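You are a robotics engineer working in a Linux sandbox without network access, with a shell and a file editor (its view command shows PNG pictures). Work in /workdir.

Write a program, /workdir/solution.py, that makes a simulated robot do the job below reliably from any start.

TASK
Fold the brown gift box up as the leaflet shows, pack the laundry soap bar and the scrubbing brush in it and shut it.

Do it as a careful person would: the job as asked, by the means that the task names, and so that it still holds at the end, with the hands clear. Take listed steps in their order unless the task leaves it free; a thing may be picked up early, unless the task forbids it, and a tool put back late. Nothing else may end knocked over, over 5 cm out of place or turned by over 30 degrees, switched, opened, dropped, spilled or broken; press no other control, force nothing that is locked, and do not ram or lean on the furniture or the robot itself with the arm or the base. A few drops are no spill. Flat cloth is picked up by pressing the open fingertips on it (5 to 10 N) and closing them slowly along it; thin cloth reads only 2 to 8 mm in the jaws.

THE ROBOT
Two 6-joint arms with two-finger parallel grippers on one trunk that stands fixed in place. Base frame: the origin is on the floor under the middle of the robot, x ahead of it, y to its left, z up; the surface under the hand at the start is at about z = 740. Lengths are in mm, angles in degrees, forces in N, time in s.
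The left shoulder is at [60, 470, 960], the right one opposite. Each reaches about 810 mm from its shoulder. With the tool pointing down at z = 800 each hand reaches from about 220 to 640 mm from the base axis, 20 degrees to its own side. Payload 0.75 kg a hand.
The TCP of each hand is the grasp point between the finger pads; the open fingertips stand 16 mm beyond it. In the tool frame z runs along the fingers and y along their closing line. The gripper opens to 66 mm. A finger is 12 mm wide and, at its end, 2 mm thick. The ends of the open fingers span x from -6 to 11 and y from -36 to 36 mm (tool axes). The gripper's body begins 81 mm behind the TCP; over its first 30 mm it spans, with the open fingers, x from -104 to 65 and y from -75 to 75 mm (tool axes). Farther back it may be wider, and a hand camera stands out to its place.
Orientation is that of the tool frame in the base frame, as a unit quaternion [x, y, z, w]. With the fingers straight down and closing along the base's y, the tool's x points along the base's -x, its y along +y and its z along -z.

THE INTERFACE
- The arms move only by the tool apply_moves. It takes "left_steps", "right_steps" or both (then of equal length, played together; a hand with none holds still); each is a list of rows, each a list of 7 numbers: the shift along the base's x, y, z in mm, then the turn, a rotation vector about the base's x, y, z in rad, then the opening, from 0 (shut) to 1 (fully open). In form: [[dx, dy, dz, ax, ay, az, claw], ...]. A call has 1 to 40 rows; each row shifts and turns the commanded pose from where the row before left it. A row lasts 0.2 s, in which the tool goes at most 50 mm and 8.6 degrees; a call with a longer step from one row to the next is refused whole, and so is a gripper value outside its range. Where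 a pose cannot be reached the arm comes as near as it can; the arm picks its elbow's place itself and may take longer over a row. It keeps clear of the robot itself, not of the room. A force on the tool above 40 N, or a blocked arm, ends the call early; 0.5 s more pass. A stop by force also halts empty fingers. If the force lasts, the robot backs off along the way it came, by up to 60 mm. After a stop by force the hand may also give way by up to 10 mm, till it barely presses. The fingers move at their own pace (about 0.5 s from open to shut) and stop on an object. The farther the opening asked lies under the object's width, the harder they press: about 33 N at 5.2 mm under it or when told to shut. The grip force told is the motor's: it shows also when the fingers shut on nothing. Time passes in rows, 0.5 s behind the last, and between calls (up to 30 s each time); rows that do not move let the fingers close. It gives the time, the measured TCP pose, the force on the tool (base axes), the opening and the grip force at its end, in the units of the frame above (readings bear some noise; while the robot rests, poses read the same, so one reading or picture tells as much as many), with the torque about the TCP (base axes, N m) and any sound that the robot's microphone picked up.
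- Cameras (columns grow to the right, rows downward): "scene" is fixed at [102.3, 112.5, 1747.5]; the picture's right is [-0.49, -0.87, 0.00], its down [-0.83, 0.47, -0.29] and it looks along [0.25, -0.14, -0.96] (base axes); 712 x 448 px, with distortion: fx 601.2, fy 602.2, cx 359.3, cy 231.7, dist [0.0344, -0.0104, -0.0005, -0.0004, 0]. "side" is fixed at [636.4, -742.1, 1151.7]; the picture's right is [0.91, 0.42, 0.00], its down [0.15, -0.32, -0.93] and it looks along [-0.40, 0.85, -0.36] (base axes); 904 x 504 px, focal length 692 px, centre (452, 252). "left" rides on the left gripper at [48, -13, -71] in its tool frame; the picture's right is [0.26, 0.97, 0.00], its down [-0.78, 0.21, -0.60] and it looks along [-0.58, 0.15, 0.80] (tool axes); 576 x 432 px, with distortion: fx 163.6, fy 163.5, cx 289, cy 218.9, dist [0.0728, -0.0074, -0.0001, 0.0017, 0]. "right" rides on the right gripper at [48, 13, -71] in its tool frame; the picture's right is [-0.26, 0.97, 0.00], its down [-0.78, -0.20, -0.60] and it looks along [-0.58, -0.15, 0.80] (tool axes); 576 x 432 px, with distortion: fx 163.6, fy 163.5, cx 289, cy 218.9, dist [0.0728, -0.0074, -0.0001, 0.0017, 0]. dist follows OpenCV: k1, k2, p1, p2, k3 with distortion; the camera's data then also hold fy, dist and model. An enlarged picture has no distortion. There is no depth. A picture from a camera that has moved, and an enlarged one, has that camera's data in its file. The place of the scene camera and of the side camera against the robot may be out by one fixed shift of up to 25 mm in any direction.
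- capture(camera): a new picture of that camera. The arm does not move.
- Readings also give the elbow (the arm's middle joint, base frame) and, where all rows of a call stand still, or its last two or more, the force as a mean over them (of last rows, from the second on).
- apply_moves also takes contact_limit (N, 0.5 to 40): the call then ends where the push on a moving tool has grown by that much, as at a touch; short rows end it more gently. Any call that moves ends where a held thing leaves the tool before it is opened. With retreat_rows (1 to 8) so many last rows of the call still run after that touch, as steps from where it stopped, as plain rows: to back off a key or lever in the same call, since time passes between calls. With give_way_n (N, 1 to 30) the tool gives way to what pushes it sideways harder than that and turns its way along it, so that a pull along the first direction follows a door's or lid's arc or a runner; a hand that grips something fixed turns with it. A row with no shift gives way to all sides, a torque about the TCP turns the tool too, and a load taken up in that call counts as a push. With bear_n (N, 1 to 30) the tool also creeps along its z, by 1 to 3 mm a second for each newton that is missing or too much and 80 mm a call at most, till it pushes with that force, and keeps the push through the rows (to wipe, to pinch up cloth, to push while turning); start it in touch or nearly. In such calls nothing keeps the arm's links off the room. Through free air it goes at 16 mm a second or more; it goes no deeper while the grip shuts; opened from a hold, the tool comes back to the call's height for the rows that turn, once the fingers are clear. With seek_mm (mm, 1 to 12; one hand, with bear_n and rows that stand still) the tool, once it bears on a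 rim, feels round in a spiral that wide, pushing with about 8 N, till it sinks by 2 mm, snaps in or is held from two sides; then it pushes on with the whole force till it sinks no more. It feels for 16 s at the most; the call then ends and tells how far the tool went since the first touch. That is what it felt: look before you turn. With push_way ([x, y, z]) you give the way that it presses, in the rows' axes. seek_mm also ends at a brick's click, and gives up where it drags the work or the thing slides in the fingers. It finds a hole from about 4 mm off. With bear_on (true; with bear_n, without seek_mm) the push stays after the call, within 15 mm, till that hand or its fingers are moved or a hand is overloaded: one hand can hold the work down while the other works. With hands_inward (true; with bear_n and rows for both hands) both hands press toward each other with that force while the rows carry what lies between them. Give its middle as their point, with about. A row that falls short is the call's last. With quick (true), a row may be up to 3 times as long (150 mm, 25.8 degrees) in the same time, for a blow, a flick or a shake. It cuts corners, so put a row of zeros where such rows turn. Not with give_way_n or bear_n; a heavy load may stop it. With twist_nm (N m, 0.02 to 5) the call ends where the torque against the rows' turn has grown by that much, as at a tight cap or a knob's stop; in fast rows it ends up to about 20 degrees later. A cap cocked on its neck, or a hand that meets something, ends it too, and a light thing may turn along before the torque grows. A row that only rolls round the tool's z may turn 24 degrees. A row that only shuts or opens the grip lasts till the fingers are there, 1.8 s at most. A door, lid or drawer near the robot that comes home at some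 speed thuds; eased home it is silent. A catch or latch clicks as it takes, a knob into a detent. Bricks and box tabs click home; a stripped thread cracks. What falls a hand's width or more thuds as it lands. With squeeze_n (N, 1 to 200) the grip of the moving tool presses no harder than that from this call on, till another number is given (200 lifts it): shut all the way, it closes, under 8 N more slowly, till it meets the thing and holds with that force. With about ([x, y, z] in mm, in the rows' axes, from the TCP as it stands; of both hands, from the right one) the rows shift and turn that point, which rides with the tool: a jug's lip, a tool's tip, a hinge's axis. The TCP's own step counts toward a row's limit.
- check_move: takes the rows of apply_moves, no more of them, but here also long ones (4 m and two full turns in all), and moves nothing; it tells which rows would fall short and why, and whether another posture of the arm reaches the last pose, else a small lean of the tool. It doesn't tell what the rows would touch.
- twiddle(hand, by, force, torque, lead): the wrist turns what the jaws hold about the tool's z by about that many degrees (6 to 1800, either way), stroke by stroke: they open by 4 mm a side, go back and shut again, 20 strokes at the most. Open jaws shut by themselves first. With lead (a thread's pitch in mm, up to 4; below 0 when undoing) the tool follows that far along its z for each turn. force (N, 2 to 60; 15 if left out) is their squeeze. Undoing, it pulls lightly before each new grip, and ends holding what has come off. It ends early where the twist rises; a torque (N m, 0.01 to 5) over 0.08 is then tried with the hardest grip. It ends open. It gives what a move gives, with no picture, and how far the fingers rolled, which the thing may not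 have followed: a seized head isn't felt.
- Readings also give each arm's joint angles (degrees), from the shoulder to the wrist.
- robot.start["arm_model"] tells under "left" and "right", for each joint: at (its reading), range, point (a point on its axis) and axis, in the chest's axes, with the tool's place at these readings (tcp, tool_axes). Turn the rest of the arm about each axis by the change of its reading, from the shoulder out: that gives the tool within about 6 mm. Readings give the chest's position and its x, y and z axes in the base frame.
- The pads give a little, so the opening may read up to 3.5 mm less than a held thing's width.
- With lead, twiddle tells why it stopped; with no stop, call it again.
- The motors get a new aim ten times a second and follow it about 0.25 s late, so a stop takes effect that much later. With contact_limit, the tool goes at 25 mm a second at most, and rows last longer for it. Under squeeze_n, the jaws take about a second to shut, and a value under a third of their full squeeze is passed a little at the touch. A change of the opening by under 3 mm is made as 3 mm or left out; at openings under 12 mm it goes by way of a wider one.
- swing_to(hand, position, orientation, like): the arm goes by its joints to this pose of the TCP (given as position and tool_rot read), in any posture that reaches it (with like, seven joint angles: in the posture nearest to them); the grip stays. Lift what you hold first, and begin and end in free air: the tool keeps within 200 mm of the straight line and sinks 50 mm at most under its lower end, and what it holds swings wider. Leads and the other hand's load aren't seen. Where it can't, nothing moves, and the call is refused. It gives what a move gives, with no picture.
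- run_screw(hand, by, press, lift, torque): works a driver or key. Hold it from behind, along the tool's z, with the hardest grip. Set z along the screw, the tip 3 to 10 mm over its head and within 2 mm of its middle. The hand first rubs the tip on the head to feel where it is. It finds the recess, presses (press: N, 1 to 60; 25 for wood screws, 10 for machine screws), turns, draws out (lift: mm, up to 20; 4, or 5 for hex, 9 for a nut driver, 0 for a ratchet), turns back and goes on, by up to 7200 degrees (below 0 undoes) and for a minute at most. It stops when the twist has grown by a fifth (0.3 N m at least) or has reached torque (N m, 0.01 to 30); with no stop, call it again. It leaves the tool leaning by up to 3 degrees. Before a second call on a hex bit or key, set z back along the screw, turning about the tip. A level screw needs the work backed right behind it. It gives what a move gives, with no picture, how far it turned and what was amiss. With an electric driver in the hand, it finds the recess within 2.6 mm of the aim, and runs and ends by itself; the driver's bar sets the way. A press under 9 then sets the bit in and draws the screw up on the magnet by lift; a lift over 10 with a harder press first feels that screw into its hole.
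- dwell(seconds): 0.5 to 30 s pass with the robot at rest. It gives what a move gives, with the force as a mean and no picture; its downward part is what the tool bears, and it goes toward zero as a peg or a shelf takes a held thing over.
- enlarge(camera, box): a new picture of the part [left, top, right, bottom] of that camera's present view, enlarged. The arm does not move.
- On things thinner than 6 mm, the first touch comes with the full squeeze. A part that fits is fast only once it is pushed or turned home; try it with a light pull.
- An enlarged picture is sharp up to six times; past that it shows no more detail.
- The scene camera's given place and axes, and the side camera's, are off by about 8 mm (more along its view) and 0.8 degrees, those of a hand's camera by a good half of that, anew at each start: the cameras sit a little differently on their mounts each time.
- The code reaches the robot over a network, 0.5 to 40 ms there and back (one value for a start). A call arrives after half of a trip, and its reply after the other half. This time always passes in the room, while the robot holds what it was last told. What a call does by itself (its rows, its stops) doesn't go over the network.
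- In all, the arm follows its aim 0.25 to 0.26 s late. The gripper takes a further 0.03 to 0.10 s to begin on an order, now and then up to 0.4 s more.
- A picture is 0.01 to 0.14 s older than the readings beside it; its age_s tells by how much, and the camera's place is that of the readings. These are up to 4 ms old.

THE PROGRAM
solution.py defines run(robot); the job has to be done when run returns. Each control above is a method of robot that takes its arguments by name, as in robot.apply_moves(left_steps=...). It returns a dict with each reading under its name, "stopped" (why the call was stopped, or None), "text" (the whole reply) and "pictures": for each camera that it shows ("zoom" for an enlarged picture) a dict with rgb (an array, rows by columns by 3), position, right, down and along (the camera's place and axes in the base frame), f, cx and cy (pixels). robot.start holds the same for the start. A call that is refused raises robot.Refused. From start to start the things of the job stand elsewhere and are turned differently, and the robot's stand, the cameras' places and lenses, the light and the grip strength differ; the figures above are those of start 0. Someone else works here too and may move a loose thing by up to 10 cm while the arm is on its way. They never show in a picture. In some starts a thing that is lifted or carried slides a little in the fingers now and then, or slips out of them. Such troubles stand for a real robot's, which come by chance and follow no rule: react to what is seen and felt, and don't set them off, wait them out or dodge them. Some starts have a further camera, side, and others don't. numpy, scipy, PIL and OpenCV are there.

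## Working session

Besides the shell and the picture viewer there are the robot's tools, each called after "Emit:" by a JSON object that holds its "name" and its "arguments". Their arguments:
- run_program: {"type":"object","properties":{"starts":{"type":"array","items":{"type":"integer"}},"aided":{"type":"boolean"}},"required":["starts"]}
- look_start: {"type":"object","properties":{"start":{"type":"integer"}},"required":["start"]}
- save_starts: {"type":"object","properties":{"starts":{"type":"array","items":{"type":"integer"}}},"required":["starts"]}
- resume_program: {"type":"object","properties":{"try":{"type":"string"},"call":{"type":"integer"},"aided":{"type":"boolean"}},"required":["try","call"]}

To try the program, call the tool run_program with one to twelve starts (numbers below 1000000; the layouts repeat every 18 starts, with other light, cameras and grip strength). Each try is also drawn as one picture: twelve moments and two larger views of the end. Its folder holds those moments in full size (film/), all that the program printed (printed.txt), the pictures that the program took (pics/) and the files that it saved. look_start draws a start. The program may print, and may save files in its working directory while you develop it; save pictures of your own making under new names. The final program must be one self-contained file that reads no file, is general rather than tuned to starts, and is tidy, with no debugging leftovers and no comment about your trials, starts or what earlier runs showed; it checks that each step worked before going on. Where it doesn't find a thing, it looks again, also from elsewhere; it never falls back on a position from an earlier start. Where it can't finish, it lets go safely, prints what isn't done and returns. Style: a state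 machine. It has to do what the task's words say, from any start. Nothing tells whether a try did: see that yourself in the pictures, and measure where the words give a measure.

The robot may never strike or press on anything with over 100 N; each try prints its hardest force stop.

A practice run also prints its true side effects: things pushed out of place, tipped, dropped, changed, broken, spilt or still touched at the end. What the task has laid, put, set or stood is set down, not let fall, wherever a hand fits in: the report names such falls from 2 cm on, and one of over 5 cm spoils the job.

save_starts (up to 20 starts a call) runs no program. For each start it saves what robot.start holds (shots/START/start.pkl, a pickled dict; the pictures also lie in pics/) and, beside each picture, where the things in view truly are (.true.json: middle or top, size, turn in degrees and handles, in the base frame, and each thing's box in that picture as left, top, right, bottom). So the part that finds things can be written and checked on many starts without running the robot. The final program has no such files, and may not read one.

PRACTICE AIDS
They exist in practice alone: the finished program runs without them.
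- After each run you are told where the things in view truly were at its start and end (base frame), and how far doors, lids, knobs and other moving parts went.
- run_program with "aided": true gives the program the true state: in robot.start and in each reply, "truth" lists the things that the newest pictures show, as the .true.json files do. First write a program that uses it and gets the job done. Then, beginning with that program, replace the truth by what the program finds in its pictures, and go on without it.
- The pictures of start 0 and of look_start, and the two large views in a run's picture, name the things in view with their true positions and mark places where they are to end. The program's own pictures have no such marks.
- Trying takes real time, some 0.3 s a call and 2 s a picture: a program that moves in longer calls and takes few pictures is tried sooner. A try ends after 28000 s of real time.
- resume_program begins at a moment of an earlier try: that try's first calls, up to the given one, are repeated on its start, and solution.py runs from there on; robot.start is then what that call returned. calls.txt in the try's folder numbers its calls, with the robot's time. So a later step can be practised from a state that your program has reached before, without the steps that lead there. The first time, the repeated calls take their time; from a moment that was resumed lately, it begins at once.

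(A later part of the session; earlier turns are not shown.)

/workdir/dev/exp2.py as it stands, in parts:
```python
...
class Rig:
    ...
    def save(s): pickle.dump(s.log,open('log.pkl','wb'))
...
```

```bash
cd /workdir && cat src/m3_plan.py src/m7_job.py dev/harness.py dev/t1.py
```

```text
# ---------------------------------------------------------------- planning

SIZES = {"soap bar": np.array([105.0, 48.0, 28.0]), "brush": np.array([100.0, 44.0, 31.0])}
LOW_JOINTS = np.array([-170.0, -95.0, 8.0, -160.0, 16.0, -162.0])
HIGH_JOINTS = np.array([170.0, 66.0, 165.0, 160.0, 120.0, 162.0])
LONGEST_STRETCH = 585.0
HOVER = 90.0
EASY, BEARABLE = 3.0, 4.0  # costs of plans
PARKED = {"left": np.array([12.0, -25.0, 115.0, 0.0, 80.0, 0.0]), "right": np.array([12.0, -25.0, 115.0, 0.0, 80.0, 0.0])}


@dataclass
class World:
    """What is known of the room. The x of `edge` and of `leaflet` points away from the robot."""
    box: Frame
    edge: Frame
    leaflet: Frame
    things: dict
    angles: dict

    def distance(self, points, skip=()):
        """Distance from points to the robot's platform and trunk, the leaflet and the loose things."""
        nearest = np.minimum(cuboid_distance(points, *PLATFORM), np.hypot(points[..., 0], points[..., 1]) - TRUNK_RADIUS)
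        local = self.leaflet.inverse()(points)
        nearest = np.minimum(nearest, np.maximum(0.3 * local[..., 2] - 0.95 * local[..., 0], abs(local[..., 1]) - 260))
        for name, frame in self.things.items():
            if name not in skip:
                size = SIZES[name]
                nearest = np.minimum(nearest, cuboid_distance(frame.inverse()(points), size * (-0.5, -0.5, 0),
                                                              size * (0.5, 0.5, 1)))
        return nearest


@dataclass
class Way:
    """One way in which a hand may do its part of a step, as key poses in the box frame."""
    cost: float
    keys: list
    style: object = None


class Choice:
    """Ways with equally many key poses, less those that would run into the table or the box."""

    def __init__(self, ways, stages, touched=()):
        tcp = np.array([[key.tcp for key in way.keys] for way in ways])
        rot = np.array([[key.rot for key in way.keys] for way in ways])
        width = np.array([[key.width for key in way.keys] for way in ways])
        balls = hand_balls(tcp, rot, width)
        fingers, body = balls[..., :FINGER_COUNT, :], balls[..., FINGER_COUNT:, :]
        room = (body[..., 2] - HAND_RADII[FINGER_COUNT:]).min((1, 2)) - 8
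        for key, angles in stages:
            room = np.minimum(room, (box_distance(body[:, key], angles) - HAND_RADII[FINGER_COUNT:]).min(1) - 8)
            room = np.minimum(room, (box_distance(fingers[:, key], angles, touched) - HAND_RADII[:FINGER_COUNT]).min(1))
        keep = np.flatnonzero(room > 0)
        self.ways = [ways[i] for i in keep]
        self.tcp, self.rot, self.width = tcp[keep], rot[keep], width[keep]
        self.cost = np.array([way.cost for way in self.ways]) + np.maximum(0, 1 - room[keep] / 6)

    def within_reach(self, hand, world, touched=()):
        """The numbers of the ways that this arm can go, with their costs and the arm's spheres."""
        tcp, rot = world.box(self.tcp), world.box.rot @ self.rot
        q, stretch, _, _ = arm_inverse(hand, tcp, rot)
        slack = np.minimum(q - LOW_JOINTS, HIGH_JOINTS - q).min((1, 2))
        stretch = stretch.max(1)
        smooth = abs(np.diff(q, axis=1)).max((1, 2)) < 120
        found = np.flatnonzero((slack > 0) & (stretch < LONGEST_STRETCH) & smooth)
        balls = arm_balls(hand, tcp[found], rot[found], self.width[found])
        room = (world.distance(balls, touched) - ARM_RADII).min((1, 2))
        cost = (self.cost[found] + np.maximum(0, 1 - slack[found] / 15) + np.maximum(0, stretch[found] - 545) / 40
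                + np.maximum(0, 1 - room / 30))
        free = room > 8
        return found[free], cost[free], balls[free]


@functools.cache
def tool_turns(leans, azimuths, rolls):
    """Orientations of the tool that point down, upright or leaning, each with its lean."""
    return [(lean, tool_axes(turn(Z, azimuth) @ (sind(lean), 0, -cosd(lean)), Y) @ turn(Z, roll))
            for lean in leans for azimuth in range(0, 360, azimuths if lean else 360) for roll in range(0, 360, rolls)]


def anchor_ways(spots, leans=(0, 15, 28, 40), azimuths=30, rolls=45):
    """Shut fingers that press on one of these spots."""
    return [Way((lean / 35) ** 2, [tip_at(spot + Z * (HOVER - 20), rot), tip_at(spot, rot)], spot)
            for spot in spots for lean, rot in tool_turns(leans, azimuths, rolls)]


@dataclass
class Plan:
    """Which hand works in which way, and how the other one holds the box meanwhile."""
    cost: float
    hand: str
    way: Way
    anchor: Way = None


def best_plan(step, world, enough=0.0):
    """The cheapest plan for a step, or the first whose cost is low enough, or None."""
    best = None
    for hand in HANDS:
        numbers, costs, balls = step.work.within_reach(hand, world, step.touched)
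        if len(numbers) and step.anchors:
            holds, hold_costs, hold_balls = step.anchors.within_reach(OTHER[hand], world, step.touched)
            spots = np.array([step.anchors.ways[i].style for i in holds]).reshape(-1, 3)
            hold_costs = hold_costs + np.where(world.edge.inverse()(world.box(spots))[:, 0] > 25, 0, np.inf)
        for i in np.argsort(costs)[:12]:
            way = step.work.ways[numbers[i]]
            bound = best.cost if best else 12.0
            if costs[i] >= bound or not step.allows(way, world):
                continue
            if not step.anchors:
                best = Plan(costs[i], hand, way)
                continue
            totals = costs[i] + hold_costs + step.anchor_cost(way, spots)
            order = np.argsort(totals)
            for first in range(0, len(order), 60):
                some = order[first:first + 60]
                if totals[some[0]] >= bound:
                    break
                gaps = arm_gap(balls[i], hold_balls[some]).min(1)
                paid = np.where(gaps > 12, totals[some] + np.maximum(0, 45 - gaps) / 15, np.inf)
                if paid.min() < bound:
                    bound = paid.min()
                    best = Plan(bound, hand, way, step.anchors.ways[holds[some[paid.argmin()]]])
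            if best and best.cost <= enough:
                return best
    return best


def plan_cost(step, world):
    plan = best_plan(step, world, enough=1.2)
    return max(1.0, plan.cost) if plan and plan.cost < BEARABLE else 2 * BEARABLE


def joint_line(hand, start, end, count):
    """Poses along a straight line between two sets of joint angles and openings."""
    return [posed(hand, q) for q in np.linspace(start, end, count)]


def find_route(world, starts, goals):
    """Pairs of postures through which both arms get from their starts to their goals without touching anything."""
    stops = {}
    for hand in HANDS:
        raised = [pose.shifted(Z * 110) for pose in (starts[hand], goals[hand])]
        stops[hand] = [posture(hand, starts[hand]), posture(hand, goals[hand]), np.append(PARKED[hand], goals[hand].width)]
        stops[hand] += [posture(hand, pose) for pose in raised if arm_inverse(hand, pose.tcp, pose.rot)[1] < 600]

    @functools.cache
    def sweep(hand, a, b):
        poses = joint_line(hand, stops[hand][a], stops[hand][b], 16)
        balls = np.array([arm_balls(hand, pose.tcp, pose.rot, pose.width) for pose in poses])
        room = np.minimum(world.distance(balls), box_distance(world.box.inverse()(balls), world.angles))
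        return balls, (np.minimum(room, balls[..., 2] - TABLE_Z) - ARM_RADII).min(1)

    def is_free(here, there):
        (left, left_room), (right, right_room) = (sweep(hand, a, b) for hand, a, b in zip(HANDS, here, there))
        between = np.array([arm_gap(one, other[None])[0] for one, other in zip(left, right)])
        return all(room.min() > min(30, room[0] - 4, room[-1] - 4) and room[1:-1].min() > min(8, room[0] - 4)
                   for room in (left_room, right_room, between))

    def duration(here, there):
        return 15 + max(abs(stops[hand][a] - stops[hand][b])[:6].max() for hand, a, b in zip(HANDS, here, there))

    pairs = list(itertools.product(*(range(len(stops[hand])) for hand in HANDS)))
    queue, reached = [(0.0, [(0, 0)])], set()
    while queue:
        time, route = heapq.heappop(queue)
        if route[-1] in reached or (len(route) > 1 and not is_free(*route[-2:])):
            continue
        if route[-1] == (1, 1):
            return [{hand: stops[hand][i] for hand, i in zip(HANDS, pair)} for pair in route]
        reached.add(route[-1])
        for pair in pairs:
            heapq.heappush(queue, (time + duration(route[-1], pair), route + [pair]))
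    raise Trouble("no free way for the arms")


def travel(rig, world, goals):
    """Takes the hands through free air to their goals. A hand without a goal stays, or comes back."""
    route = find_route(world, rig.aim, {**rig.aim, **goals})
    paths = {hand: [] for hand in HANDS}
    for here, there in zip(route, route[1:]):
        count = 1
        for hand in HANDS:
            poses = joint_line(hand, here[hand], there[hand], 9)
            for a, b in zip(poses, poses[1:]):
                spin = np.degrees(np.linalg.norm(to_rotvec(b.rot @ a.rot.T)))
                count = max(count, 8 * np.linalg.norm(b.tcp - a.tcp) / 42, 8 * spin / 7.8)
        for hand in HANDS:
            paths[hand] += joint_line(hand, here[hand], there[hand], int(count) + 2)[1:]
    rig.move(paths, step=49.0, angle=8.5)


# ---------------------------------------------------------------- what is still to be folded

def across_from(side):
    return grid(-PANELS[side].out[0] * np.array([20, 45, 70]), (-100, -50, 0, 50, 100))


def ears_of(side):
    return [ear for ear in EARS if PANELS[ear].parent == side]


def side_steps(angles):
    steps = []
    for name in SIDES:
        if angles[name] < 5:
            steps.append(Nick(name, angles, (-40, 0, 40)))
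        elif angles[name] < 78 and max(angles[ear] for ear in ears_of(name)) < 30:
            steps.append(Fold(name, angles, (-50, 0, 50), across_from(name)))
    return steps


def ear_steps(angles):
    steps = []
    for side in SIDES:
        ears = [TuckEar(ear, angles) for ear in ears_of(side) if angles[ear] < 78]
        steps += ears if ears or angles[side] > 80 else [StandSide(side, angles, across_from(side))]
    return steps


def front_steps(angles):
    if angles["front wall"] > 82 and sum(angles[name] for name in ROLL) > 260:
        return []
    if angles["front wall"] > 30:
        return [RollOver(angles)]
    if edge_of("inner wall", angles)[2] > 6:
        return [RaiseFront(angles)]
    return [Nick("inner wall", angles, (-15, 0, 15))]


def lid_edge_steps(angles):
    steps = []
    for name in (*WINGS, "lid flap"):
        out = PANELS[name].out
        offsets = np.array([210.0, 222.0, 235.0]) * out[0] if name in WINGS else (-40, 0, 40)
        if angles[name] < 5:
            steps.append(Nick(name, angles, offsets))
        elif angles[name] < 82:
            spots = grid(-out[0] * np.array([20, 45, 65]), (110, 160, 205, 250)) if name in WINGS else grid((-50, 0, 50), (45, 105, 150))
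            steps.append(Fold(name, angles, offsets, spots, top=175.0, press=22.0))
    return steps


FOLDING = [side_steps, ear_steps, front_steps, lid_edge_steps]


def steps_ahead(stage, angles):
    """The steps that will be needed in this stage and the next, each with its weight in choosing a place."""
    ahead = []
    for weight, wanted in zip((1.0, 0.3), FOLDING[FOLDING.index(stage):]):
        while steps := wanted(angles):
            ahead += [(step, weight) for step in steps]
            for step in steps:
                angles = {**angles, **step.result}
    return ahead


class Job:
    def parked(self, hand):
        return Pose(*arm_forward(hand, PARKED[hand])[:2], 0.0)

    def slide_to(self, goal):
        step = Slide(self.world.angles)
        grips, place = step.plan(self.world, goal)
        travel(self.rig, self.world, {hand: grips[hand].keys[0].seen_from(self.world.box) for hand in HANDS})
        self.look()
        step.perform(self, grips, place)
        self.look()

    def carry_out(self, step, plan):
        other = OTHER[plan.hand]
        goals = {plan.hand: plan.way.keys[0].seen_from(self.world.box),
                 other: plan.anchor.keys[0].seen_from(self.world.box) if plan.anchor else self.parked(other)}
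        travel(self.rig, self.world, goals)
        self.rig.settle(*HANDS, within=3, tries=1)
        self.look()
        step.perform(self, plan)
        self.look()

    def fold(self, stage):
        """Does one step of a stage, or slides the box to where one can be done. True once the stage is complete."""
        steps = stage(self.world.angles)
        plans = [(plan, step) for step in steps if (plan := best_plan(step, self.world)) and plan.cost < BEARABLE]
        if plans:
            plan, step = min(plans, key=lambda pair: pair[0].cost)
            self.carry_out(step, plan)
        elif steps:
            self.slide_to(choose_place(self.world, steps, steps_ahead(stage, self.world.angles)))
        return not steps


# ================= dev harness (truth as sight) =================
import pickle, time as _time
np.set_printoptions(precision=1, suppress=True, linewidth=200)
I = lambda v: ','.join(f'{x:.0f}' for x in v)
ROOMS = {(440, 101): ((250, 0, 0), (738, 136, 3))}

class DevRig(Rig):
    def __init__(s, robot):
        s.T = {}; s.shots = []; s.log = []; s.aim = {}; s.calls = 0
        super().__init__(robot); s.take(robot.start)
    def take(s, r):
        for t in r.get('truth') or []: s.T[t['name'].replace('brown gift box ', '')] = t
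        if r.get('truth'): s.fresh = {t['name'].replace('brown gift box ', '') for t in r['truth']}
        s.calls += 1
        if 'left_position' in r:
            for l in r['text'].split('\n'):
                if not l.startswith(('t:', 'left_', 'right_', 'chest', 'left joints allow', 'right joints allow')): print('   NOTE', l[:300])
        s.log.append(({h: (p.tcp, p.rot) for h, p in s.aim.items()}, {k: v for k, v in r.items() if k != 'pictures'}))
        return super().take(r)
    def picture(s, c):
        p = super().picture(c)
        s.shots.append((c, p['position'], {k: v for k, v in s.reply.items() if k not in ('pictures', 'truth', 'text')}, dict(s.T), set(s.fresh))); return p
    def true_box(s):
        b = s.T['brown gift box']; return on_table([*b['centre'][:2], b['yaw']])
    def true_angles(s): return {k: s.T[k]['now'] if k in s.T else 0.0 for k in CREASES}
    told = {}
    def brief(s, changes=False):
        b = s.T['brown gift box']; old, s.told = s.told, s.true_angles()
        short = lambda k: ''.join(w[0] for w in k.split())
        return f"t={s.reply['t']:.0f} #{s.calls - 1} ({b['centre'][0]:.0f},{b['centre'][1]:.0f},{b['yaw']:.0f}{'^%d' % b['tilt'] if b['tilt'] else ''}) " + ' '.join(f"{short(k)}={v:.{int(abs(v) < 9)}f}{'' if k in s.fresh else '?'}" for k, v in s.true_angles().items() if (abs(v - old.get(k, 0)) if changes else abs(v)) > 0.6)
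    def zoom(s, c, X, half):
        s.cams = getattr(s, 'cams', {})
        if c not in s.cams: s.cams[c] = s.picture(c)
        p = s.cams[c]
        d = np.asarray(X, float) - p['position']; z = d @ p['along']
        u = p['cx'] + p['f'] * (d @ p['right']) / z; v = p['cy'] + p['f'] * (d @ p['down']) / z
        H, W = p['rgb'].shape[:2]; a = half * p['f'] / z; b = a * H / W
        u = np.clip(u, a, W - a); v = np.clip(v, b, H - b)
        s.robot.enlarge(camera=c, box=[int(max(0, u - a)), int(max(0, v - b)), int(min(W, u + a)), int(min(H, v + b))]); s.calls += 1

class DevJob(Job):
    def __init__(s, robot, room=((250, 0, 0), (738, 136, 3))):
        s.rig = DevRig(robot); s.rig.picture('side'); s.rig.picture('scene'); s.verbose = True; s.plan = None
        s.world = World(None, on_table(room[0]), on_table(room[1]), {}, {}); s.look()
    snap = False
    def look(s):
        if s.snap:
            for c in (*HANDS, 'scene'): s.rig.picture(c)
        T = s.rig.T; w = s.world
        w.box = s.rig.true_box(); w.angles = s.rig.true_angles()
        for k, n in (('soap bar', 'laundry soap bar'), ('brush', 'scrubbing brush')):
            if n in T: w.things[k] = Frame(turn(Z, T[n]['yaw']), np.array([*T[n]['centre'][:2], T[n]['foot_top_z'][0]]))
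        s.seen = {h: w.box for h in HANDS}
    def note(s, tag):
        if not s.verbose: return
        rig, h = s.rig, s.plan.hand; inv = s.seen[h].inverse()
        print("  ", tag, "tip", I(inv(rig.pose(h).tip(getattr(s.plan.way.style, 'finger', 0)))), 'F', I(inv.rot @ rig.effort(h)), 'A', I(inv.rot @ rig.effort(OTHER[h])), rig.brief(True))
    def carry_out(s, step, plan):
        s.plan = plan; k = plan.way.keys[1]
        print('==', type(step).__name__, step.name, plan.hand, f'cost {plan.cost:.1f}', 'z', I(k.rot[:, 2] * 10), 'tip', I(k.tip()), *(['anchor', I(plan.anchor.style), I(plan.anchor.keys[1].rot[:, 2] * 10)] if plan.anchor else []))
        s.snap = True; super().carry_out(step, plan); s.snap = False; print('   done', s.rig.brief())
    def slide_to(s, goal):
        print('== Slide', I(goal), f'cpu {_time.process_time():.0f}'); super().slide_to(np.array(goal, float)); print('   done', s.rig.brief())
    def stage(s, stage, most=14):
        for _ in range(most):
            s.look()
            if s.fold(stage): return
        raise Trouble('too many steps')
    def note_slide(s, place, poses):
        if s.verbose > 1: print('   slide', I(place), *[f"lag {I(poses[h].tcp - s.rig.pose(h).tcp)} F {I(s.rig.effort(h))}" for h in HANDS], s.rig.brief()[:30])

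def run(robot):
    job = DevJob(robot)
    try: main(job)
    except Exception:
        import traceback; print(traceback.format_exc()[-700:])
    finally:
        print('END', job.rig.brief()); print(' ' * 2600); pickle.dump(job.rig.log, open('log.pkl', 'wb')); pickle.dump(job.rig.shots, open('shots.pkl', 'wb'))

def roll_experiment(job, step, plan):
    rig, hand, grip, box = job.rig, plan.hand, plan.way.style, job.seen[plan.hand]
    job.rig.zoom('side', job.world.box([0, 0, 30]), 150)
    end = step.on_arc(grip, 180).seen_from(box)
    for w in (14, 10, 6):
        rig.go(hand, rig.sprung(hand, end, box.rot @ Y * 5).opened(w)); job.note(f'w {rig.pose(hand).width} {rig.reply[hand + "_grasp_force"]}')
    job.rig.zoom('side', job.world.box([0, 0, 30]), 150)
    rig.go(hand, end.opened(40), end.opened(40), end.opened(40).shifted(Z * 70), step=15); job.note('open')
DevJob.roll_experiment = roll_experiment

def main(job):
    job.world.edge = on_table((206, 0, 0)); job.world.leaflet = on_table((674, -12, 12))
    for stage in FOLDING[:3]:
        job.stage(stage, 9); job.rig.zoom('side', job.world.box([0, 0, 30]), 200)
```

```bash
cd /workdir && cat src/m5_skills.py
```

```text
# ---------------------------------------------------------------- the steps of folding

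ANCHOR_PRESS = 27.0
SIDEWAYS = (-34, -22, -10, 0, 10, 22, 34)


@dataclass
class Hinge:
    """A crease that lies on the table, with the length of board beyond it."""
    out: np.ndarray
    at: float
    length: float

    @property
    def along(self):
        return np.cross(Z, self.out)

    @property
    def axis(self):
        return np.cross(self.out, Z)

    def radial(self, angle):
        return self.out * cosd(angle) + Z * sind(angle)

    def point(self, angle, radius, offset):
        return self.out * self.at + self.along * offset + Z * BOARD / 2 + self.radial(angle) * radius

    def facing(self, finger, lean, sideways):
        """The tool's orientation with that finger's pad facing the crease, leaning back from it and sideways."""
        return turn(self.out, sideways) @ tool_axes(-self.out * sind(lean) - Z * cosd(lean), self.out * finger)


def hinge_of(name):
    return Hinge(PANELS[name].out, PANELS[name].at, PANELS[name].length)


def edge_of(name, angles):
    """The middle of a panel's outer edge."""
    panel = PANELS[name]
    return panel_frames(angles)[name](panel.out * (panel.at + panel.length))


def grid(xs, ys):
    return [np.array([x, y, BOARD]) for x in xs for y in ys]


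class Step:
    """Something that one hand does to the box, mostly while the other hand pins the blank to the table."""
    touched = ()
    anchors = None
    push = 5.0
    result = {}

    def allows(self, way, world):
        return True

    def anchor_cost(self, way, spots):
        """An anchor off the line of the push lets the blank swing round."""
        torque = self.push * abs(spots @ self.hinge.along - way.style.offset) / 1000
        return np.where(torque < 0.75, (torque / 0.45) ** 2, np.inf)

    def pin(self, job, plan, preload):
        """Presses the other hand's shut fingers on the blank, braced against the coming push."""
        rig, hand = job.rig, OTHER[plan.hand]
        box = job.seen[hand]
        rig.press_on(hand, plan.anchor.keys[-1].seen_from(box), box.rot @ preload - ANCHOR_PRESS * Z)

    def unpin(self, job, plan):
        rig, hand = job.rig, OTHER[plan.hand]
        here = rig.pose(hand).opened(0)
        rig.go(hand, here, step=15)
        rig.go(hand, here.shifted(Z * 20), step=5)
        rig.go(hand, plan.anchor.keys[0].seen_from(job.seen[hand]), step=25)


@dataclass
class Grip:
    """How the working finger stands to a crease."""
    finger: int
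    offset: float
    rot: np.ndarray
    lean: float = 0.0


class Nick(Step):
    """Bends a flat panel for the first time, so that its edge stays off the table.

    One finger presses on the board behind the crease, the other pinches the panel's edge, and the hand tips over.
    """
    BEND = 33.0
    FIRST_LEAN = 6.0
    PRESS = 27.0
    SQUEEZE = 14.0

    def __init__(self, name, angles, offsets):
        self.name, self.hinge, self.touched = name, hinge_of(name), [name, PANELS[name].parent]
        self.result = {name: 12.0}
        hinge, ways = self.hinge, []
        for offset, finger, sideways in itertools.product(offsets, (1, -1), SIDEWAYS):
            grip = Grip(finger, offset, hinge.facing(finger, self.FIRST_LEAN, sideways))
            landed = tip_at(hinge.point(0, (hinge.length + JAW) / 2 + 0.7, offset) - Z * BOARD / 2, grip.rot, JAW, finger)
            level = swung(landed, finger, hinge.axis, self.FIRST_LEAN - 2.5)
            bent = [swung(level, -finger, hinge.axis, a) for a in (self.BEND / 2, self.BEND)]
            ways.append(Way((sideways / 22) ** 2 + abs(offset) / 200, [landed.shifted(Z * HOVER), landed, *bent], grip))
        self.work = Choice(ways, [(1, angles), (3, {**angles, name: self.BEND})], self.touched)

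    def allows(self, way, world):
        return world.edge.inverse()(world.box(way.keys[1].tip(way.style.finger)))[0] > 15

    def perform(self, job, plan):
        rig, hand, finger = job.rig, plan.hand, plan.way.style.finger
        box = job.seen[hand]
        axis, inward = box.rot @ self.hinge.axis, -box.rot @ self.hinge.out
        landing = plan.way.keys[1].seen_from(box)
        for _ in range(3):
            rig.press_on(hand, landing, -20 * Z)
            self.level(job, plan, axis)
            rig.push(hand, inward * 4)
            rig.go(hand, rig.aim[hand].opened(0), stuck=True, squeeze_n=self.SQUEEZE)
            pinch = rig.pose(hand)
            job.note(f"pinched {pinch.width:.1f}")
            if not self.hinge.length - 20 < pinch.width < self.hinge.length - 1:
                break
            # The inner finger stands on the panel itself; the outer one has found the edge.
            self.let_go(rig, hand, finger)
            landing = tip_at(pinch.tip(finger) - inward * 3.5, turn(axis, -2) @ pinch.rot, JAW, finger)
        else:
            raise Trouble(f"no pinch across the crease of the {self.name}")
        for bend in (6, 7, 7, 7, 6):
            if rig.pose(hand).width < self.hinge.length - 8:
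                break
            pinch = swung(rig.aim[hand].opened(rig.pose(hand).width), -finger, axis, bend)
            rig.go(hand, rig.sprung(hand, pinch, -0.6 * Z * (self.PRESS + rig.effort(hand)[2])).opened(0), angle=2.5, stuck=True)
            job.note(f"bent {rig.pose(hand).width:.1f}")
        self.let_go(rig, hand, finger)
        rig.go(hand, rig.aim[hand].shifted(Z * 45), step=25)

    def let_go(self, rig, hand, finger):
        """Eases the grip and the press, and opens fully only when the inner finger is off the board."""
        here = rig.pose(hand)
        eased = tip_at(here.tip(-finger), here.rot, min(JAW, here.width + 5), -finger)
        rig.go(hand, eased, eased.shifted(Z * 12), step=14, squeeze_n=200)
        rig.go(hand, tip_at(here.tip(-finger) + Z * 14, here.rot, JAW, -finger))

    def level(self, job, plan, axis):
        """Tips the pressing hand until the inner finger bears the load and the outer one just clears the table."""
        rig, hand, finger = job.rig, plan.hand, plan.way.style.finger
        floor = None
        for _ in range(18):
            press = -rig.effort(hand)[2]
            balance = np.clip(rig.moment(hand) @ axis / max(press, 10) / (JAW / 2000), -1, 1)
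            outer = rig.pose(hand).tip(finger)[2]
            if balance > -0.25:
                floor = outer
            job.note(f"level out {outer:.2f} bal {balance:.2f}")
            if floor is None:
                stride = -1.2
            elif balance > -0.65:
                stride = 1.2 if balance > 0.5 else 0.5
            elif outer - floor > 0.6:
                stride = 0.2 - (outer - floor)
            else:
                return
            tipped = swung(rig.aim[hand], finger * balance, axis, stride)
            rig.go(hand, rig.sprung(hand, tipped, Z * 0.5 * (press - self.PRESS)), stuck=True)
        raise Trouble("the fingers did not come level")


class Fold(Step):
    """Gets a finger under a panel's raised edge and bends it over, so far that it stands when it has sprung back."""
    OPENING = 30.0
    TOE_IN = 6.0
    DEPTH = 11.0
    push = 7.0

    def __init__(self, name, angles, offsets, spots, top=165.0, press=29.0):
        self.name, self.top, self.press = name, top, press
        self.result = {name: 0.57 * top - 7.5}
        self.result.update({ear: -35.0 for ear in EARS if PANELS[ear].parent == name})
        self.hinge, self.touched = self.crease(angles)
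        self.start = np.clip(np.degrees(np.arcsin(self.edge_height(angles) / self.hinge.length)), 4, 70)
        bends, ways = np.linspace(45, top, 4), []
        for offset, finger, lean, sideways in itertools.product(offsets, (1, -1), (16, 24, 32), SIDEWAYS):
            grip = Grip(finger, offset, self.hinge.facing(finger, lean, sideways), lean)
            outside = self.on_arc(grip, self.start).shifted(self.hinge.out * 20)
            keys = [outside.shifted(Z * HOVER), outside, *(self.on_arc(grip, a) for a in bends)]
            ways.append(Way((sideways / 34) ** 2 + ((lean - 24) / 14) ** 2, keys, grip))
        stages = [{**angles, name: a} for a in bends]
        self.work = Choice(ways, [(1, angles), *enumerate(stages, 2)], self.touched)
        self.anchors = Choice(anchor_ways(lying(spots, angles)), [(1, stage) for stage in stages[1:]])

    def crease(self, angles):
        return hinge_of(self.name), [self.name]

    def edge_height(self, angles):
        return min(edge_of(self.name, angles)[2], self.hinge.length)

    def on_arc(self, grip, angle):
        """While the panel is low its edge rests on the pad; then the fingertip bears on its face."""
        slope = max(90 - grip.lean - self.TOE_IN, angle)
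        edge = self.hinge.point(angle, self.hinge.length, grip.offset)
        depth = min(self.DEPTH, (edge[2] - 4) / sind(slope)) if angle < 90 else self.DEPTH
        return tip_at(edge - self.hinge.radial(slope) * depth, grip.rot, self.OPENING, grip.finger)

    def force_at(self, angle):
        """Across the panel to bend it, and toward the crease to keep the hold while the panel is low."""
        return self.hinge.radial(angle + 90) * 300 / self.hinge.length - self.hinge.radial(angle) * np.interp(angle, (15, 80), (7, 0))

    def sweep(self, job, plan, angles):
        box = job.seen[plan.hand]
        path = [(self.on_arc(plan.way.style, a).seen_from(box), box.rot @ self.force_at(a)) for a in angles]
        job.rig.follow(plan.hand, path, most=6, note=job.note)

    def perform(self, job, plan):
        rig, hand, box = job.rig, plan.hand, job.seen[plan.hand]
        self.pin(job, plan, self.hinge.out * 4)
        rig.go(hand, plan.way.keys[1].shifted(Z * 2).seen_from(box), step=25)
        rig.settle(hand)
        reach = min(self.top, 150)
        self.sweep(job, plan, [self.start, *np.linspace(self.start + 12, reach, int((reach - self.start) / 26) + 2)])
        if self.press:
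            for share in (0.6, 0.85, 1, 1):
                rig.hold_force(hand, box.rot @ self.hinge.radial(self.top + 85) * self.press * share, tries=1)
                job.note("press")
        back = [self.on_arc(plan.way.style, a).seen_from(box) for a in np.linspace(reach, reach / 2 + 5, 4)]
        rig.go(hand, *back, back[-1].shifted(Z * 45 + box.rot @ self.hinge.out * 15), step=20)
        self.unpin(job, plan)


class StandSide(Fold):
    """Pushes a side upright again. Tucking its ears leaves it leaning outward."""
    push = 3.0

    def __init__(self, name, angles, spots):
        super().__init__(name, angles, (-30, 0, 30), spots, top=94.0, press=0.0)
        self.result = {name: 85.0}


class RaiseFront(Fold):
    """Lifts the front wall, with the wall top and the inner wall on it, until it stands against the sides."""

    def __init__(self, angles):
        spots = grid((-55, -25, 0, 25, 55), (-10, 20, 45))
        super().__init__("front wall", angles, (-20, 0, 20), spots, top=92.0, press=0.0)

    def crease(self, angles):
        reach = np.linalg.norm(edge_of("inner wall", angles)[1:] + (76.5, 0))
        return Hinge(-Y, 76.5, reach), ROLL

    def edge_height(self, angles):
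        return min(edge_of("inner wall", angles)[2], self.hinge.length)


class TuckEar(Step):
    """Sweeps an ear round until it nearly lies against its side, so that it stays turned in.

    A push on the ear's top edge would tip the side over at first, so the sweep begins with the fingertip, low down.
    """
    RADIUS = 45.0
    HEIGHT = 18.0
    TOP = 55.8
    LAST = 168.0

    def __init__(self, name, angles):
        side = PANELS[name].parent
        self.name, self.touched, self.result = name, [name, side], {name: 88.0, side: 72.0}
        self.up, self.away = PANELS[side].out, PANELS[name].out
        self.frame = functools.cache(lambda a: panel_frames({side: np.interp(a, (0, 70, 120, 160), (angles[side], 89, 89, 83)), name: a})[name])
        self.start, ways = angles[name] - 17, []
        normals = np.array([self.frame(a).rot[:, 2] for a in (5, 55)])
        inside = self.frame(min(0, angles[name])).inverse()
        for (lean, rot), finger in itertools.product(tool_turns((10, 19, 28), 30, 20), (1, -1)):
            low = (FINGER_EDGES * (1, finger, 1) @ rot.T @ normals.T).max() < 0.04 or self.start > 30
            if low and finger * rot[:, 1] @ normals[0] < -0.6:
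                grip = Grip(finger, 0.0, rot)
                first, *rest = (self.on_arc(grip, a) for a in (self.start, 45, 90, 130, self.LAST))
                if min(inside(first.tip(-finger) - rot[:, 2] * above)[2] for above in (0, 38)) > 12:
                    ways.append(Way((lean / 26) ** 2, [first.shifted(Z * 75), first, *rest], grip))
        self.work = Choice(ways, [(key, {**angles, side: 80}) for key in range(1, 6)], self.touched)
        spots = lying(grid(-self.up[0] * np.array([0, 25, 50]), (-105, -50, -25, 0, 25, 50, 105)), angles)
        self.anchors = Choice(anchor_ways(spots), [(1, angles), (1, {**angles, name: 90})])

    def on_arc(self, grip, angle):
        """The pose in which the finger just touches the ear at this angle."""
        frame, height = self.frame(angle), self.HEIGHT
        rot = (frame.rot.T @ grip.rot) * (1, grip.finger, 1)
        tips, edges = FINGER_CORNERS @ rot.T, FINGER_EDGES @ rot.T
        tops = tips + edges * ((self.TOP - height - tips @ self.up) / (edges @ self.up))[:, None]
        radius = self.RADIUS - np.interp(angle, (60, 120), (0, 1)) * (tops @ self.away).mean()
        tip = self.up * (91.5 + height) + self.away * (73.2 + radius) - Z * max(tips[:, 2].max(), tops[:, 2].max())
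        return tip_at(frame(tip), grip.rot, np.interp(angle, (0, 60, 115, 150), (JAW, 40, 40, 14)), grip.finger)

    def anchor_cost(self, way, spots):
        return (np.linalg.norm(spots - self.up * 91.5 - self.away * 73.2, axis=1) / 220) ** 2 + (abs(spots[:, 1]) > 76)

    def perform(self, job, plan):
        rig, hand, grip, box = job.rig, plan.hand, plan.way.style, job.seen[plan.hand]
        self.pin(job, plan, np.zeros(3))
        rig.go(hand, plan.way.keys[1].seen_from(box), step=25)
        rig.settle(hand, within=3, tries=1)
        angles = np.linspace(self.start, self.LAST, int((self.LAST - self.start) / 28) + 2)[1:]
        path = [(self.on_arc(grip, a).seen_from(box), box.rot @ self.frame(a).rot[:, 2] * 3) for a in (*angles, self.LAST)]
        rig.follow(hand, path, most=4, note=job.note)
        back = [self.on_arc(grip, a).seen_from(box) for a in (140, 115, 95)]
        rig.go(hand, *back, back[-1].shifted(Z * 65), step=20)
        self.unpin(job, plan)


class RollOver(Step):
    """Rolls the inner wall over the front ears with one finger while the other finger backs the front wall."""
    RADIUS = 42.0
    touched = ROLL
    push = 8.0
    result = dict.fromkeys(ROLL, 90.0)

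    def __init__(self, angles):
        self.name, self.hinge = "inner wall", hinge_of("front wall")
        self.edge, ways = edge_of("inner wall", angles), []
        for offset, finger, sideways in itertools.product((-35, 0, 35), (1, -1), SIDEWAYS[1:-1]):
            grip = Grip(finger, offset, self.hinge.facing(finger, 25, sideways), sideways)
            first = tip_at(self.edge + self.hinge.along * offset - Y * 18 - Z * 20, grip.rot, 40, -finger)
            keys = [first.shifted(Z * 60), first, *(self.on_arc(grip, a) for a in (0, 60, 120, 175))]
            ways.append(Way((sideways / 22) ** 2 + (offset / 45) ** 2, keys, grip))
        stages = [{**angles, "front wall": 90, "wall top": a / 2, "inner wall": a / 2} for a in (0, 60, 90, 120, 175)]
        self.work = Choice(ways, [(1, angles), (3, stages[1]), (4, stages[3]), (5, stages[4])], ROLL)
        spots = lying(grid((-55, -25, 0, 25, 55), (20, 45, 100, 120)), angles)
        self.anchors = Choice(anchor_ways(spots), [(1, stage) for stage in stages])

    def anchor_cost(self, way, spots):
        return super().anchor_cost(way, spots) + np.interp(spots[:, 1], (20, 76, 100), (0, 0.5, 2))

    def on_arc(self, grip, angle):
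        """The leading fingertip bears on the inner wall; past the level, the other one bears on the front wall."""
        lean = np.interp(angle, (100, 170), (25, 0))
        inward = np.interp(angle, (0, 90, 180), (-1.4, 3, 8.3)) + self.RADIUS * sind(angle)
        tip = self.hinge.point(90, self.hinge.length + self.RADIUS * cosd(angle) + 3 * sind(angle), grip.offset) + Y * inward
        width = 40 + angle / 9 if angle < 100 else (inward + 1.4) / cosd(lean)
        return tip_at(tip, self.hinge.facing(grip.finger, lean, grip.lean), width, -grip.finger)

    def perform(self, job, plan):
        rig, hand, grip, box = job.rig, plan.hand, plan.way.style, job.seen[plan.hand]
        self.pin(job, plan, -Y * 4)
        first, upright = plan.way.keys[1], self.on_arc(grip, 0)
        rig.go(hand, first.seen_from(box), step=25)
        rig.settle(hand, within=3, tries=1)
        path = [(upright.shifted((first.tcp - upright.tcp) * (1, 0.5, 0.25)), Y * 3), (upright, Y * 4)]
        for a in (20, 45, 70, 90, 105, 120, 135, 150, 165):
            force = self.hinge.radial(180 + a) * 8 if a < 100 else Y * 5 - Z * 8 * sind(a)
            path.append((self.on_arc(grip, a), force))
        rig.follow(hand, [(pose.seen_from(box), box.rot @ force) for pose, force in path], most=10, note=job.note)
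        job.roll_experiment(self, plan)
        self.unpin(job, plan)


def lying(spots, angles):
    """Those spots that lie well within a panel that is flat on the table."""
    frames = panel_frames(angles)
    flat = [PANELS[name].outline for name, frame in frames.items() if frame.rot[2, 2] > cosd(4)]
    return [spot for spot in spots if any(cuboid_distance(spot[:2], o.min(0), o.max(0)) < -8 for o in flat)]
```

```bash
cd /workdir && cat src/m6_slide.py; cat dev/util.py dev/mont.py dev/pr.sh dev/build.sh
```

```text
# ---------------------------------------------------------------- sliding the box about

class Slide:
    """Slides the blank over the table under two pressing fingertips."""
    PRESS = 14.0
    DRAG = 0.5

    def __init__(self, angles):
        spots = lying(grid((-55, 0, 55), (-165, -105, -45, 45, 105, 170, 245)) + grid((-120, 120), (-45, 45)), angles)
        ways = [way for way in anchor_ways(spots, (0, 15, 28), 60, 90)]
        self.holds = Choice(ways, [(1, angles)])

    def grips(self, world, places):
        """A way for each hand to press on the blank at all of these places, or None."""
        options = {}
        for hand in HANDS:
            cost, balls = np.zeros(len(self.holds.ways)), []
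            for place in places:
                there = replace(world, box=on_table(place))
                numbers, costs, spheres = self.holds.within_reach(hand, there)
                on_top = there.edge.inverse()(there.box(self.holds.tcp[numbers, 1]))[:, 0] > 30
                paid = np.full(len(cost), np.inf)
                paid[numbers[on_top]] = costs[on_top]
                cost += paid / len(places)
                balls.append(dict(zip(numbers, spheres)))
            kept = {}
            for i in np.argsort(cost)[:np.isfinite(cost).sum()]:
                kept.setdefault(tuple(self.holds.ways[i].style), []).append(i)
            options[hand] = [(cost[i], self.holds.ways[i], [at[i] for at in balls]) for some in kept.values() for i in some[:6]]
        pairs = [(a[0] + b[0] + (220 / span) ** 2, a, b) for a, b in itertools.product(*options.values())
                 if (span := np.linalg.norm(a[1].style - b[1].style)) > 135]
        for _, a, b in sorted(pairs, key=lambda pair: pair[0])[:400]:
            if all(arm_gap(one, other).min() > 25 for one, other in zip(a[2], b[2])):
                return {"left": a[1], "right": b[1]}
        return None

    def plan(self, world, goal):
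        """The grips and the place to which they get the blank: the goal or part of the way."""
        for share in (1, 0.7, 0.45, 0.25):
            places = line_of_places(world.box.flat(), goal, 13)[:int(12 * share) + 1]
            grips = self.grips(world, [places[0], places[len(places) // 2], places[-1]])
            if grips:
                return grips, places[-1]
        raise Trouble("no hold from which to slide the box")

    def perform(self, job, grips, goal):
        rig, start = job.rig, job.world.box.flat()
        for hand in HANDS:
            rig.press_on(hand, grips[hand].keys[1].seen_from(job.seen[hand]), -self.PRESS * Z)
        holds = {hand: rig.pose(hand).opened(0).seen_from(on_table(start).inverse()) for hand in HANDS}
        way = max(np.linalg.norm(on_table(goal)(hold.tcp) - on_table(start)(hold.tcp)) for hold in holds.values())
        places = line_of_places(start, goal, int(way / 22) + 2)
        extra = {hand: -self.PRESS * Z for hand in HANDS}
        for before, place in zip([*places[:-1], places[-2]], [*places[1:], places[-1]]):
            poses = {hand: holds[hand].seen_from(on_table(place)) for hand in HANDS}
            drag = {hand: capped(poses[hand].tcp - on_table(before)(holds[hand].tcp), self.DRAG * self.PRESS) for hand in HANDS}
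            rig.move({hand: [rig.sprung(hand, poses[hand], extra[hand] + drag[hand])] for hand in HANDS}, step=8, angle=3)
            for hand in HANDS:
                level = poses[hand].shifted(Z * (rig.pose(hand).tcp - poses[hand].tcp)[2])
                sideways = capped((extra[hand] + 0.4 * rig.lag_force(hand, level)) * (1, 1, 0), 6)
                extra[hand] = sideways + Z * (extra[hand][2] - 0.5 * (self.PRESS + rig.effort(hand)[2]))
            job.note_slide(place, poses)
        here = {hand: rig.pose(hand).opened(0) for hand in HANDS}
        rig.move({hand: [here[hand], here[hand].shifted(Z * 20)] for hand in HANDS}, step=8)
        rig.move({hand: [here[hand].shifted(Z * (HOVER - 20))] for hand in HANDS}, step=25)


def line_of_places(start, goal, count):
    return start + np.outer(np.linspace(0, 1, count), [*(goal - start)[:2], wrap(goal[2] - start[2])])


def rim_points(angles):
    """Points along the edges of all panels, in the box frame."""
    points = []
    for name, frame in panel_frames(angles).items():
        corners = np.pad(PANELS[name].outline, ((0, 0), (0, 1)))
        for a, b in zip(corners, np.roll(corners, 1, 0)):
            points.extend(frame(np.linspace(a, b, int(np.linalg.norm(b - a) / 40) + 1, endpoint=False)))
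    return np.array(points)


def room_at(world, rim, places):
    """How much room the box has round it at each of these places, and before it would tip off the table."""
    c, s = cosd(places[:, 2:]), sind(places[:, 2:])
    points = np.vstack([rim, rim.mean(0)])
    points = np.stack([places[:, :1] + c * points[:, 0] - s * points[:, 1], places[:, 1:2] + s * points[:, 0] + c * points[:, 1],
                       TABLE_Z + points[:, 2] + 0 * c], -1)
    middles = np.stack([points[:, -1], np.pad(places[:, :2], ((0, 0), (0, 1)))], 1)
    return np.minimum(world.distance(points).min(1), world.edge.inverse()(middles)[..., 0].min(1) - 45)


def choose_place(world, now, later):
    """The place to slide the box to, so that one of the steps `now` and as many as may be of `later` can be done."""
    here, rim = world.box.flat(), rim_points(world.angles)
    least = min(12.0, room_at(world, rim, here[None])[0] - 1)

    def burden(place, bound):
        there = replace(world, box=on_table(place))
        total = np.hypot(*(place - here)[:2]) / 200 + abs(wrap(place[2] - here[2])) / 60
        if total > bound or room_at(world, rim, place[None])[0] < 20:
            return np.inf
        if not any(plan_cost(step, there) < EASY for step in now):
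            return np.inf
        if room_at(world, rim, line_of_places(here, place, 16)).min() < least:
            return np.inf
        for step, weight in later:
            if total < bound:
                total += weight * plan_cost(step, there)
        return total

    best, bound = None, np.inf
    coarse = np.array(list(itertools.product(range(300, 620, 45), range(-300, 301, 60), range(0, 360, 18))), float)
    coarse = coarse[np.argsort(np.hypot(*(coarse - here).T[:2]) / 200 + abs(wrap(coarse[:, 2] - here[2])) / 60)]
    nudges = np.array(list(itertools.product((-22, 0, 22), (-30, 0, 30), (-9, 0, 9))), float)
    for places in (coarse[room_at(world, rim, coarse) > 20], here + 2 * nudges, None):
        for place in best + nudges if places is None and best is not None else () if places is None else places:
            total = burden(place, bound)
            if total < bound:
                best, bound = place, total
    if best is None:
        raise Trouble("no place on the table suits the next step")
    return best
import json, pickle, glob, numpy as np, cv2
from PIL import Image
def loadpic(path):
    p=json.load(open(path.replace('.png','.json')))
    p={k:(np.array(v) if isinstance(v,list) else v) for k,v in p.items()}
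    p['rgb']=np.array(Image.open(path).convert('RGB'))
    return p
def proj(p,X):
    X=np.asarray(X,float)-p['position']
    z=X@p['along']; x=X@p['right']/z; y=X@p['down']/z
    if 'dist' in p and p['dist'] is not None:
        k1,k2,p1,p2,k3=p['dist']; r2=x*x+y*y; s=1+r2*(k1+r2*(k2+r2*k3))
        x,y=x*s+2*p1*x*y+p2*(r2+2*x*x), y*s+p1*(r2+2*y*y)+2*p2*x*y
    return np.stack([p['cx']+p['f']*x,p['cy']+p.get('fy',p['f'])*y],-1),z
def rectify(p,O,U,V,nu,nv):
    u,v=np.meshgrid(np.arange(nu),np.arange(nv))
    X=np.asarray(O)+u[...,None]*np.asarray(U)+v[...,None]*np.asarray(V)
    uv,z=proj(p,X); uv[z<=0]=-9
    return cv2.remap(p['rgb'],uv[...,0].astype(np.float32),uv[...,1].astype(np.float32),cv2.INTER_LINEAR)
def start(i): return pickle.load(open(f'/workdir/shots/{i}/start.pkl','rb'))
def truth(i):
    th={}
    for f in glob.glob(f'/workdir/shots/{i}/pics/*.true.json'):
        for t in json.load(open(f))['things']: th[t['name']]=t
    return th
import sys,glob
from PIL import Image, ImageDraw
# usage: mont.py run cols width [indices or names...]
run=sorted(glob.glob('/workdir/runs/'+sys.argv[1]+'*'))[-1]; cols=int(sys.argv[2]); w=int(sys.argv[3])
fs=[f for f in sorted(glob.glob(run+'/pics/*.png')) if not f.split('/')[-1].startswith('000')]
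if len(sys.argv)>4:
    sel=[]
    for a in sys.argv[4:]:
        if ':' in a: i,j=a.split(':'); sel+=fs[int(i) if i else None:int(j) if j else None]
        elif a.lstrip('-').isdigit(): sel.append(fs[int(a)])
        else: sel+=sorted(glob.glob(run+'/'+a))
    fs=sel
ims=[Image.open(f).convert('RGB') for f in fs]
ims=[i.resize((w,int(i.size[1]*w/i.size[0])),Image.LANCZOS) for i in ims]
h=max(i.size[1] for i in ims)
M=Image.new('RGB',(w*cols,h*((len(ims)+cols-1)//cols)))
for k,(i,f) in enumerate(zip(ims,fs)):
    ImageDraw.Draw(i).text((3,3),f.split('/')[-1],fill=(255,0,0)); M.paste(i,((k%cols)*w,(k//cols)*h))
M.save('/workdir/pics/a.png'); print(run,len(fs),M.size)
#!/bin/bash
# last run's prints, optionally grepped
d=$(ls -d /workdir/runs/${RUN}* | tail -1); echo $d
grep -v '^ *$' $d/printed.txt | grep -E "${1:-.}" | cut -c1-${W:-170}
#!/bin/bash
# dev/build.sh [dev files...]  -> solution.py
cd /workdir
cat src/m*.py "$@" > solution.py
python3 -c "import ast;ast.parse(open('solution.py').read())"
```

```bash
cd /workdir
python3 - <<'E'
from PIL import Image, ImageDraw
M=Image.new('RGB',(356*5,224*4))
for i in range(18):
    im=Image.open(f'shots/{i}/pics/000_scene.png').convert('RGB'); print(i,im.size,end=' ')
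    im=im.resize((356,224)); ImageDraw.Draw(im).text((3,3),str(i),fill=(255,0,0)); M.paste(im,(i%5*356,i//5*224))
M.save('pics/a.png')
E
ls shots/0 shots/0/pics; ls runs/035*; ls runs/035_start15/pics | head; du -sh runs; df -h /workdir | tail -1
```

```text
0 (712, 448) 1 (712, 448) 2 (712, 448) 3 (712, 448) 4 (712, 448) 5 (712, 448) 6 (712, 448) 7 (712, 448) 8 (712, 448) 9 (712, 448) 10 (712, 448) 11 (712, 448) 12 (712, 448) 13 (712, 448) 14 (712, 448) 15 (712, 448) 16 (712, 448) 17 (712, 448) shots/0:
pics
start.pkl

shots/0/pics:
000_left.json
000_left.png
000_left.true.json
000_right.json
000_right.png
000_right.true.json
000_scene.json
000_scene.png
000_scene.true.json
000_side.json
000_side.png
000_side.true.json
runs/035_start15:
calls.txt
film
film.png
id.pkl
log.pkl
pics
printed.txt
solution.py

runs/035_start3:
calls.txt
film
film.png
id.pkl
log.pkl
pics
printed.txt
solution.py
000_left.json
000_left.png
000_right.json
000_right.png
000_scene.json
000_scene.png
000_side.json
000_side.png
001_scene.json
001_scene.png
429M	runs
/dev/vda        252G  1.9G   80G   3% /
```

View /workdir/pics/a.png

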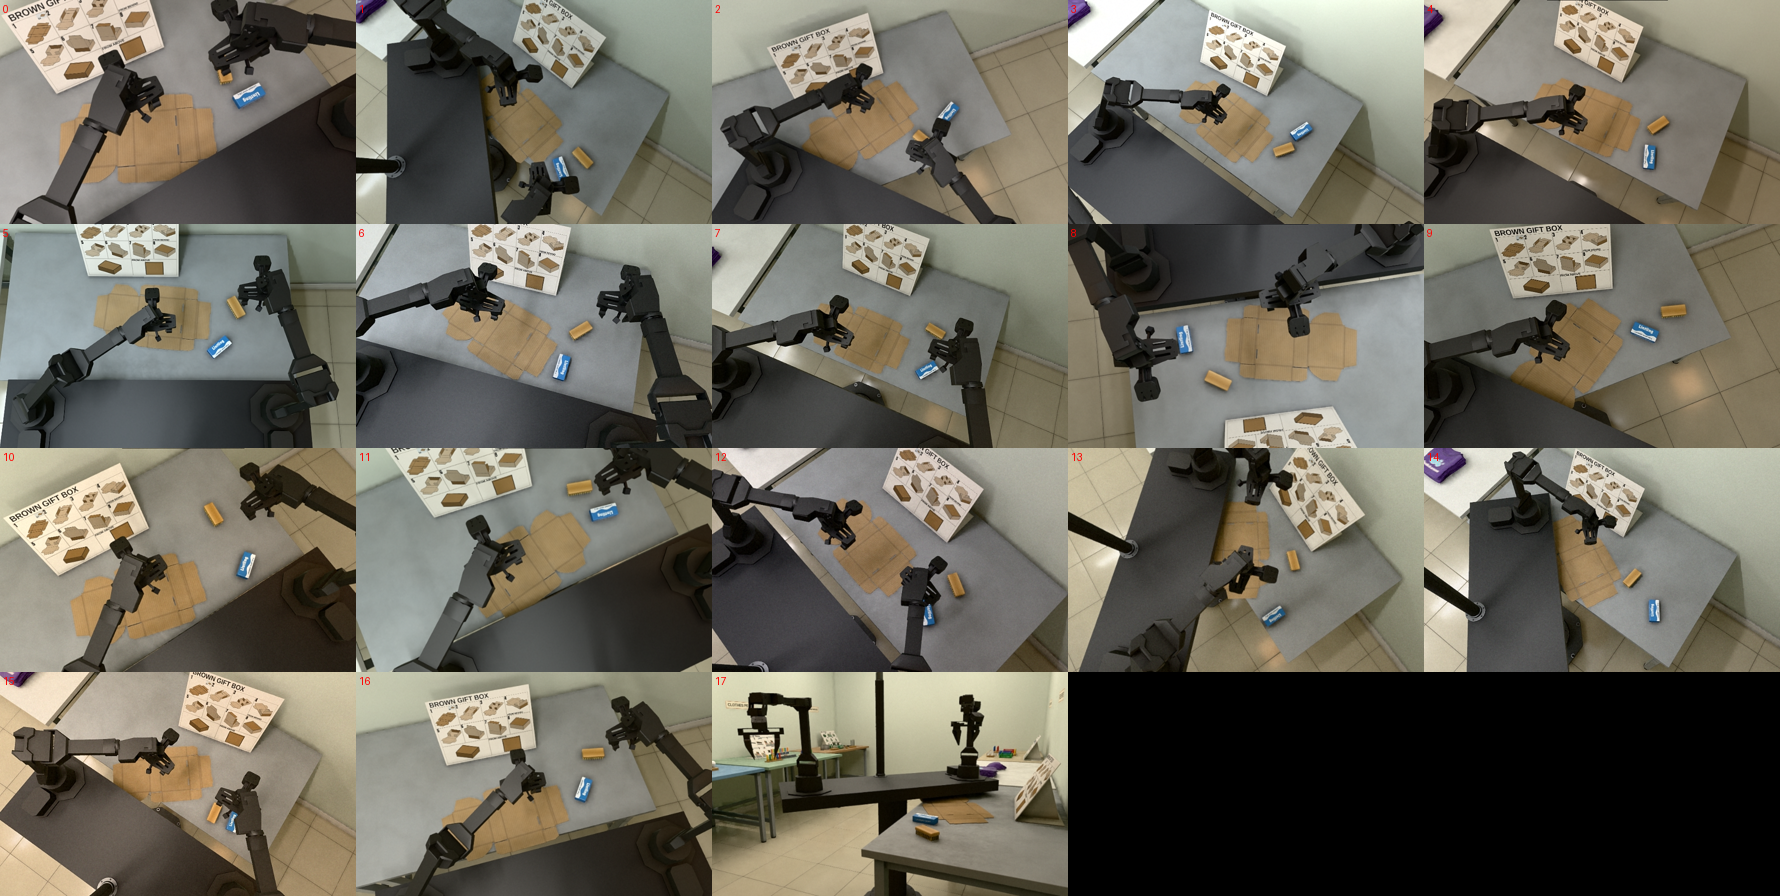

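Emit:
{"name": "save_starts", "arguments": {"starts": [18,19,20,21,22,23,24,25,26,27,28,29,30,31,32,33,34,35]}}

```text
shots/18: start.pkl, pics/000_scene.true.json, pics/000_right.true.json, pics/000_left.true.json, pics/000_side.true.json
shots/19: start.pkl, pics/000_scene.true.json, pics/000_right.true.json, pics/000_left.true.json, pics/000_side.true.json
shots/20: start.pkl, pics/000_scene.true.json, pics/000_right.true.json, pics/000_left.true.json, pics/000_side.true.json
shots/21: start.pkl, pics/000_scene.true.json, pics/000_right.true.json, pics/000_left.true.json, pics/000_side.true.json
shots/22: start.pkl, pics/000_scene.true.json, pics/000_right.true.json, pics/000_left.true.json, pics/000_side.true.json
shots/23: start.pkl, pics/000_scene.true.json, pics/000_right.true.json, pics/000_left.true.json, pics/000_side.true.json
shots/24: start.pkl, pics/000_scene.true.json, pics/000_right.true.json, pics/000_left.true.json, pics/000_side.true.json
shots/25: start.pkl, pics/000_scene.true.json, pics/000_right.true.json, pics/000_left.true.json, pics/000_side.true.json
shots/26: start.pkl, pics/000_scene.true.json, pics/000_right.true.json, pics/000_left.true.json, pics/000_side.true.json
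shots/27: start.pkl, pics/000_scene.true.json, pics/000_right.true.json, pics/000_left.true.json, pics/000_side.true.json
shots/28: start.pkl, pics/000_scene.true.json, pics/000_right.true.json, pics/000_left.true.json, pics/000_side.true.json
shots/29: start.pkl, pics/000_scene.true.json, pics/000_right.true.json, pics/000_left.true.json, pics/000_side.true.json
shots/30: start.pkl, pics/000_scene.true.json, pics/000_right.true.json, pics/000_left.true.json, pics/000_side.true.json
shots/31: start.pkl, pics/000_scene.true.json, pics/000_right.true.json, pics/000_left.true.json, pics/000_side.true.json
shots/32: start.pkl, pics/000_scene.true.json, pics/000_right.true.json, pics/000_left.true.json, pics/000_side.true.json
shots/33: start.pkl, pics/000_scene.true.json, pics/000_right.true.json, pics/000_left.true.json, pics/000_side.true.json
shots/34: start.pkl, pics/000_scene.true.json, pics/000_right.true.json, pics/000_left.true.json, pics/000_side.true.json
shots/35: start.pkl, pics/000_scene.true.json, pics/000_right.true.json, pics/000_left.true.json, pics/000_side.true.json
```

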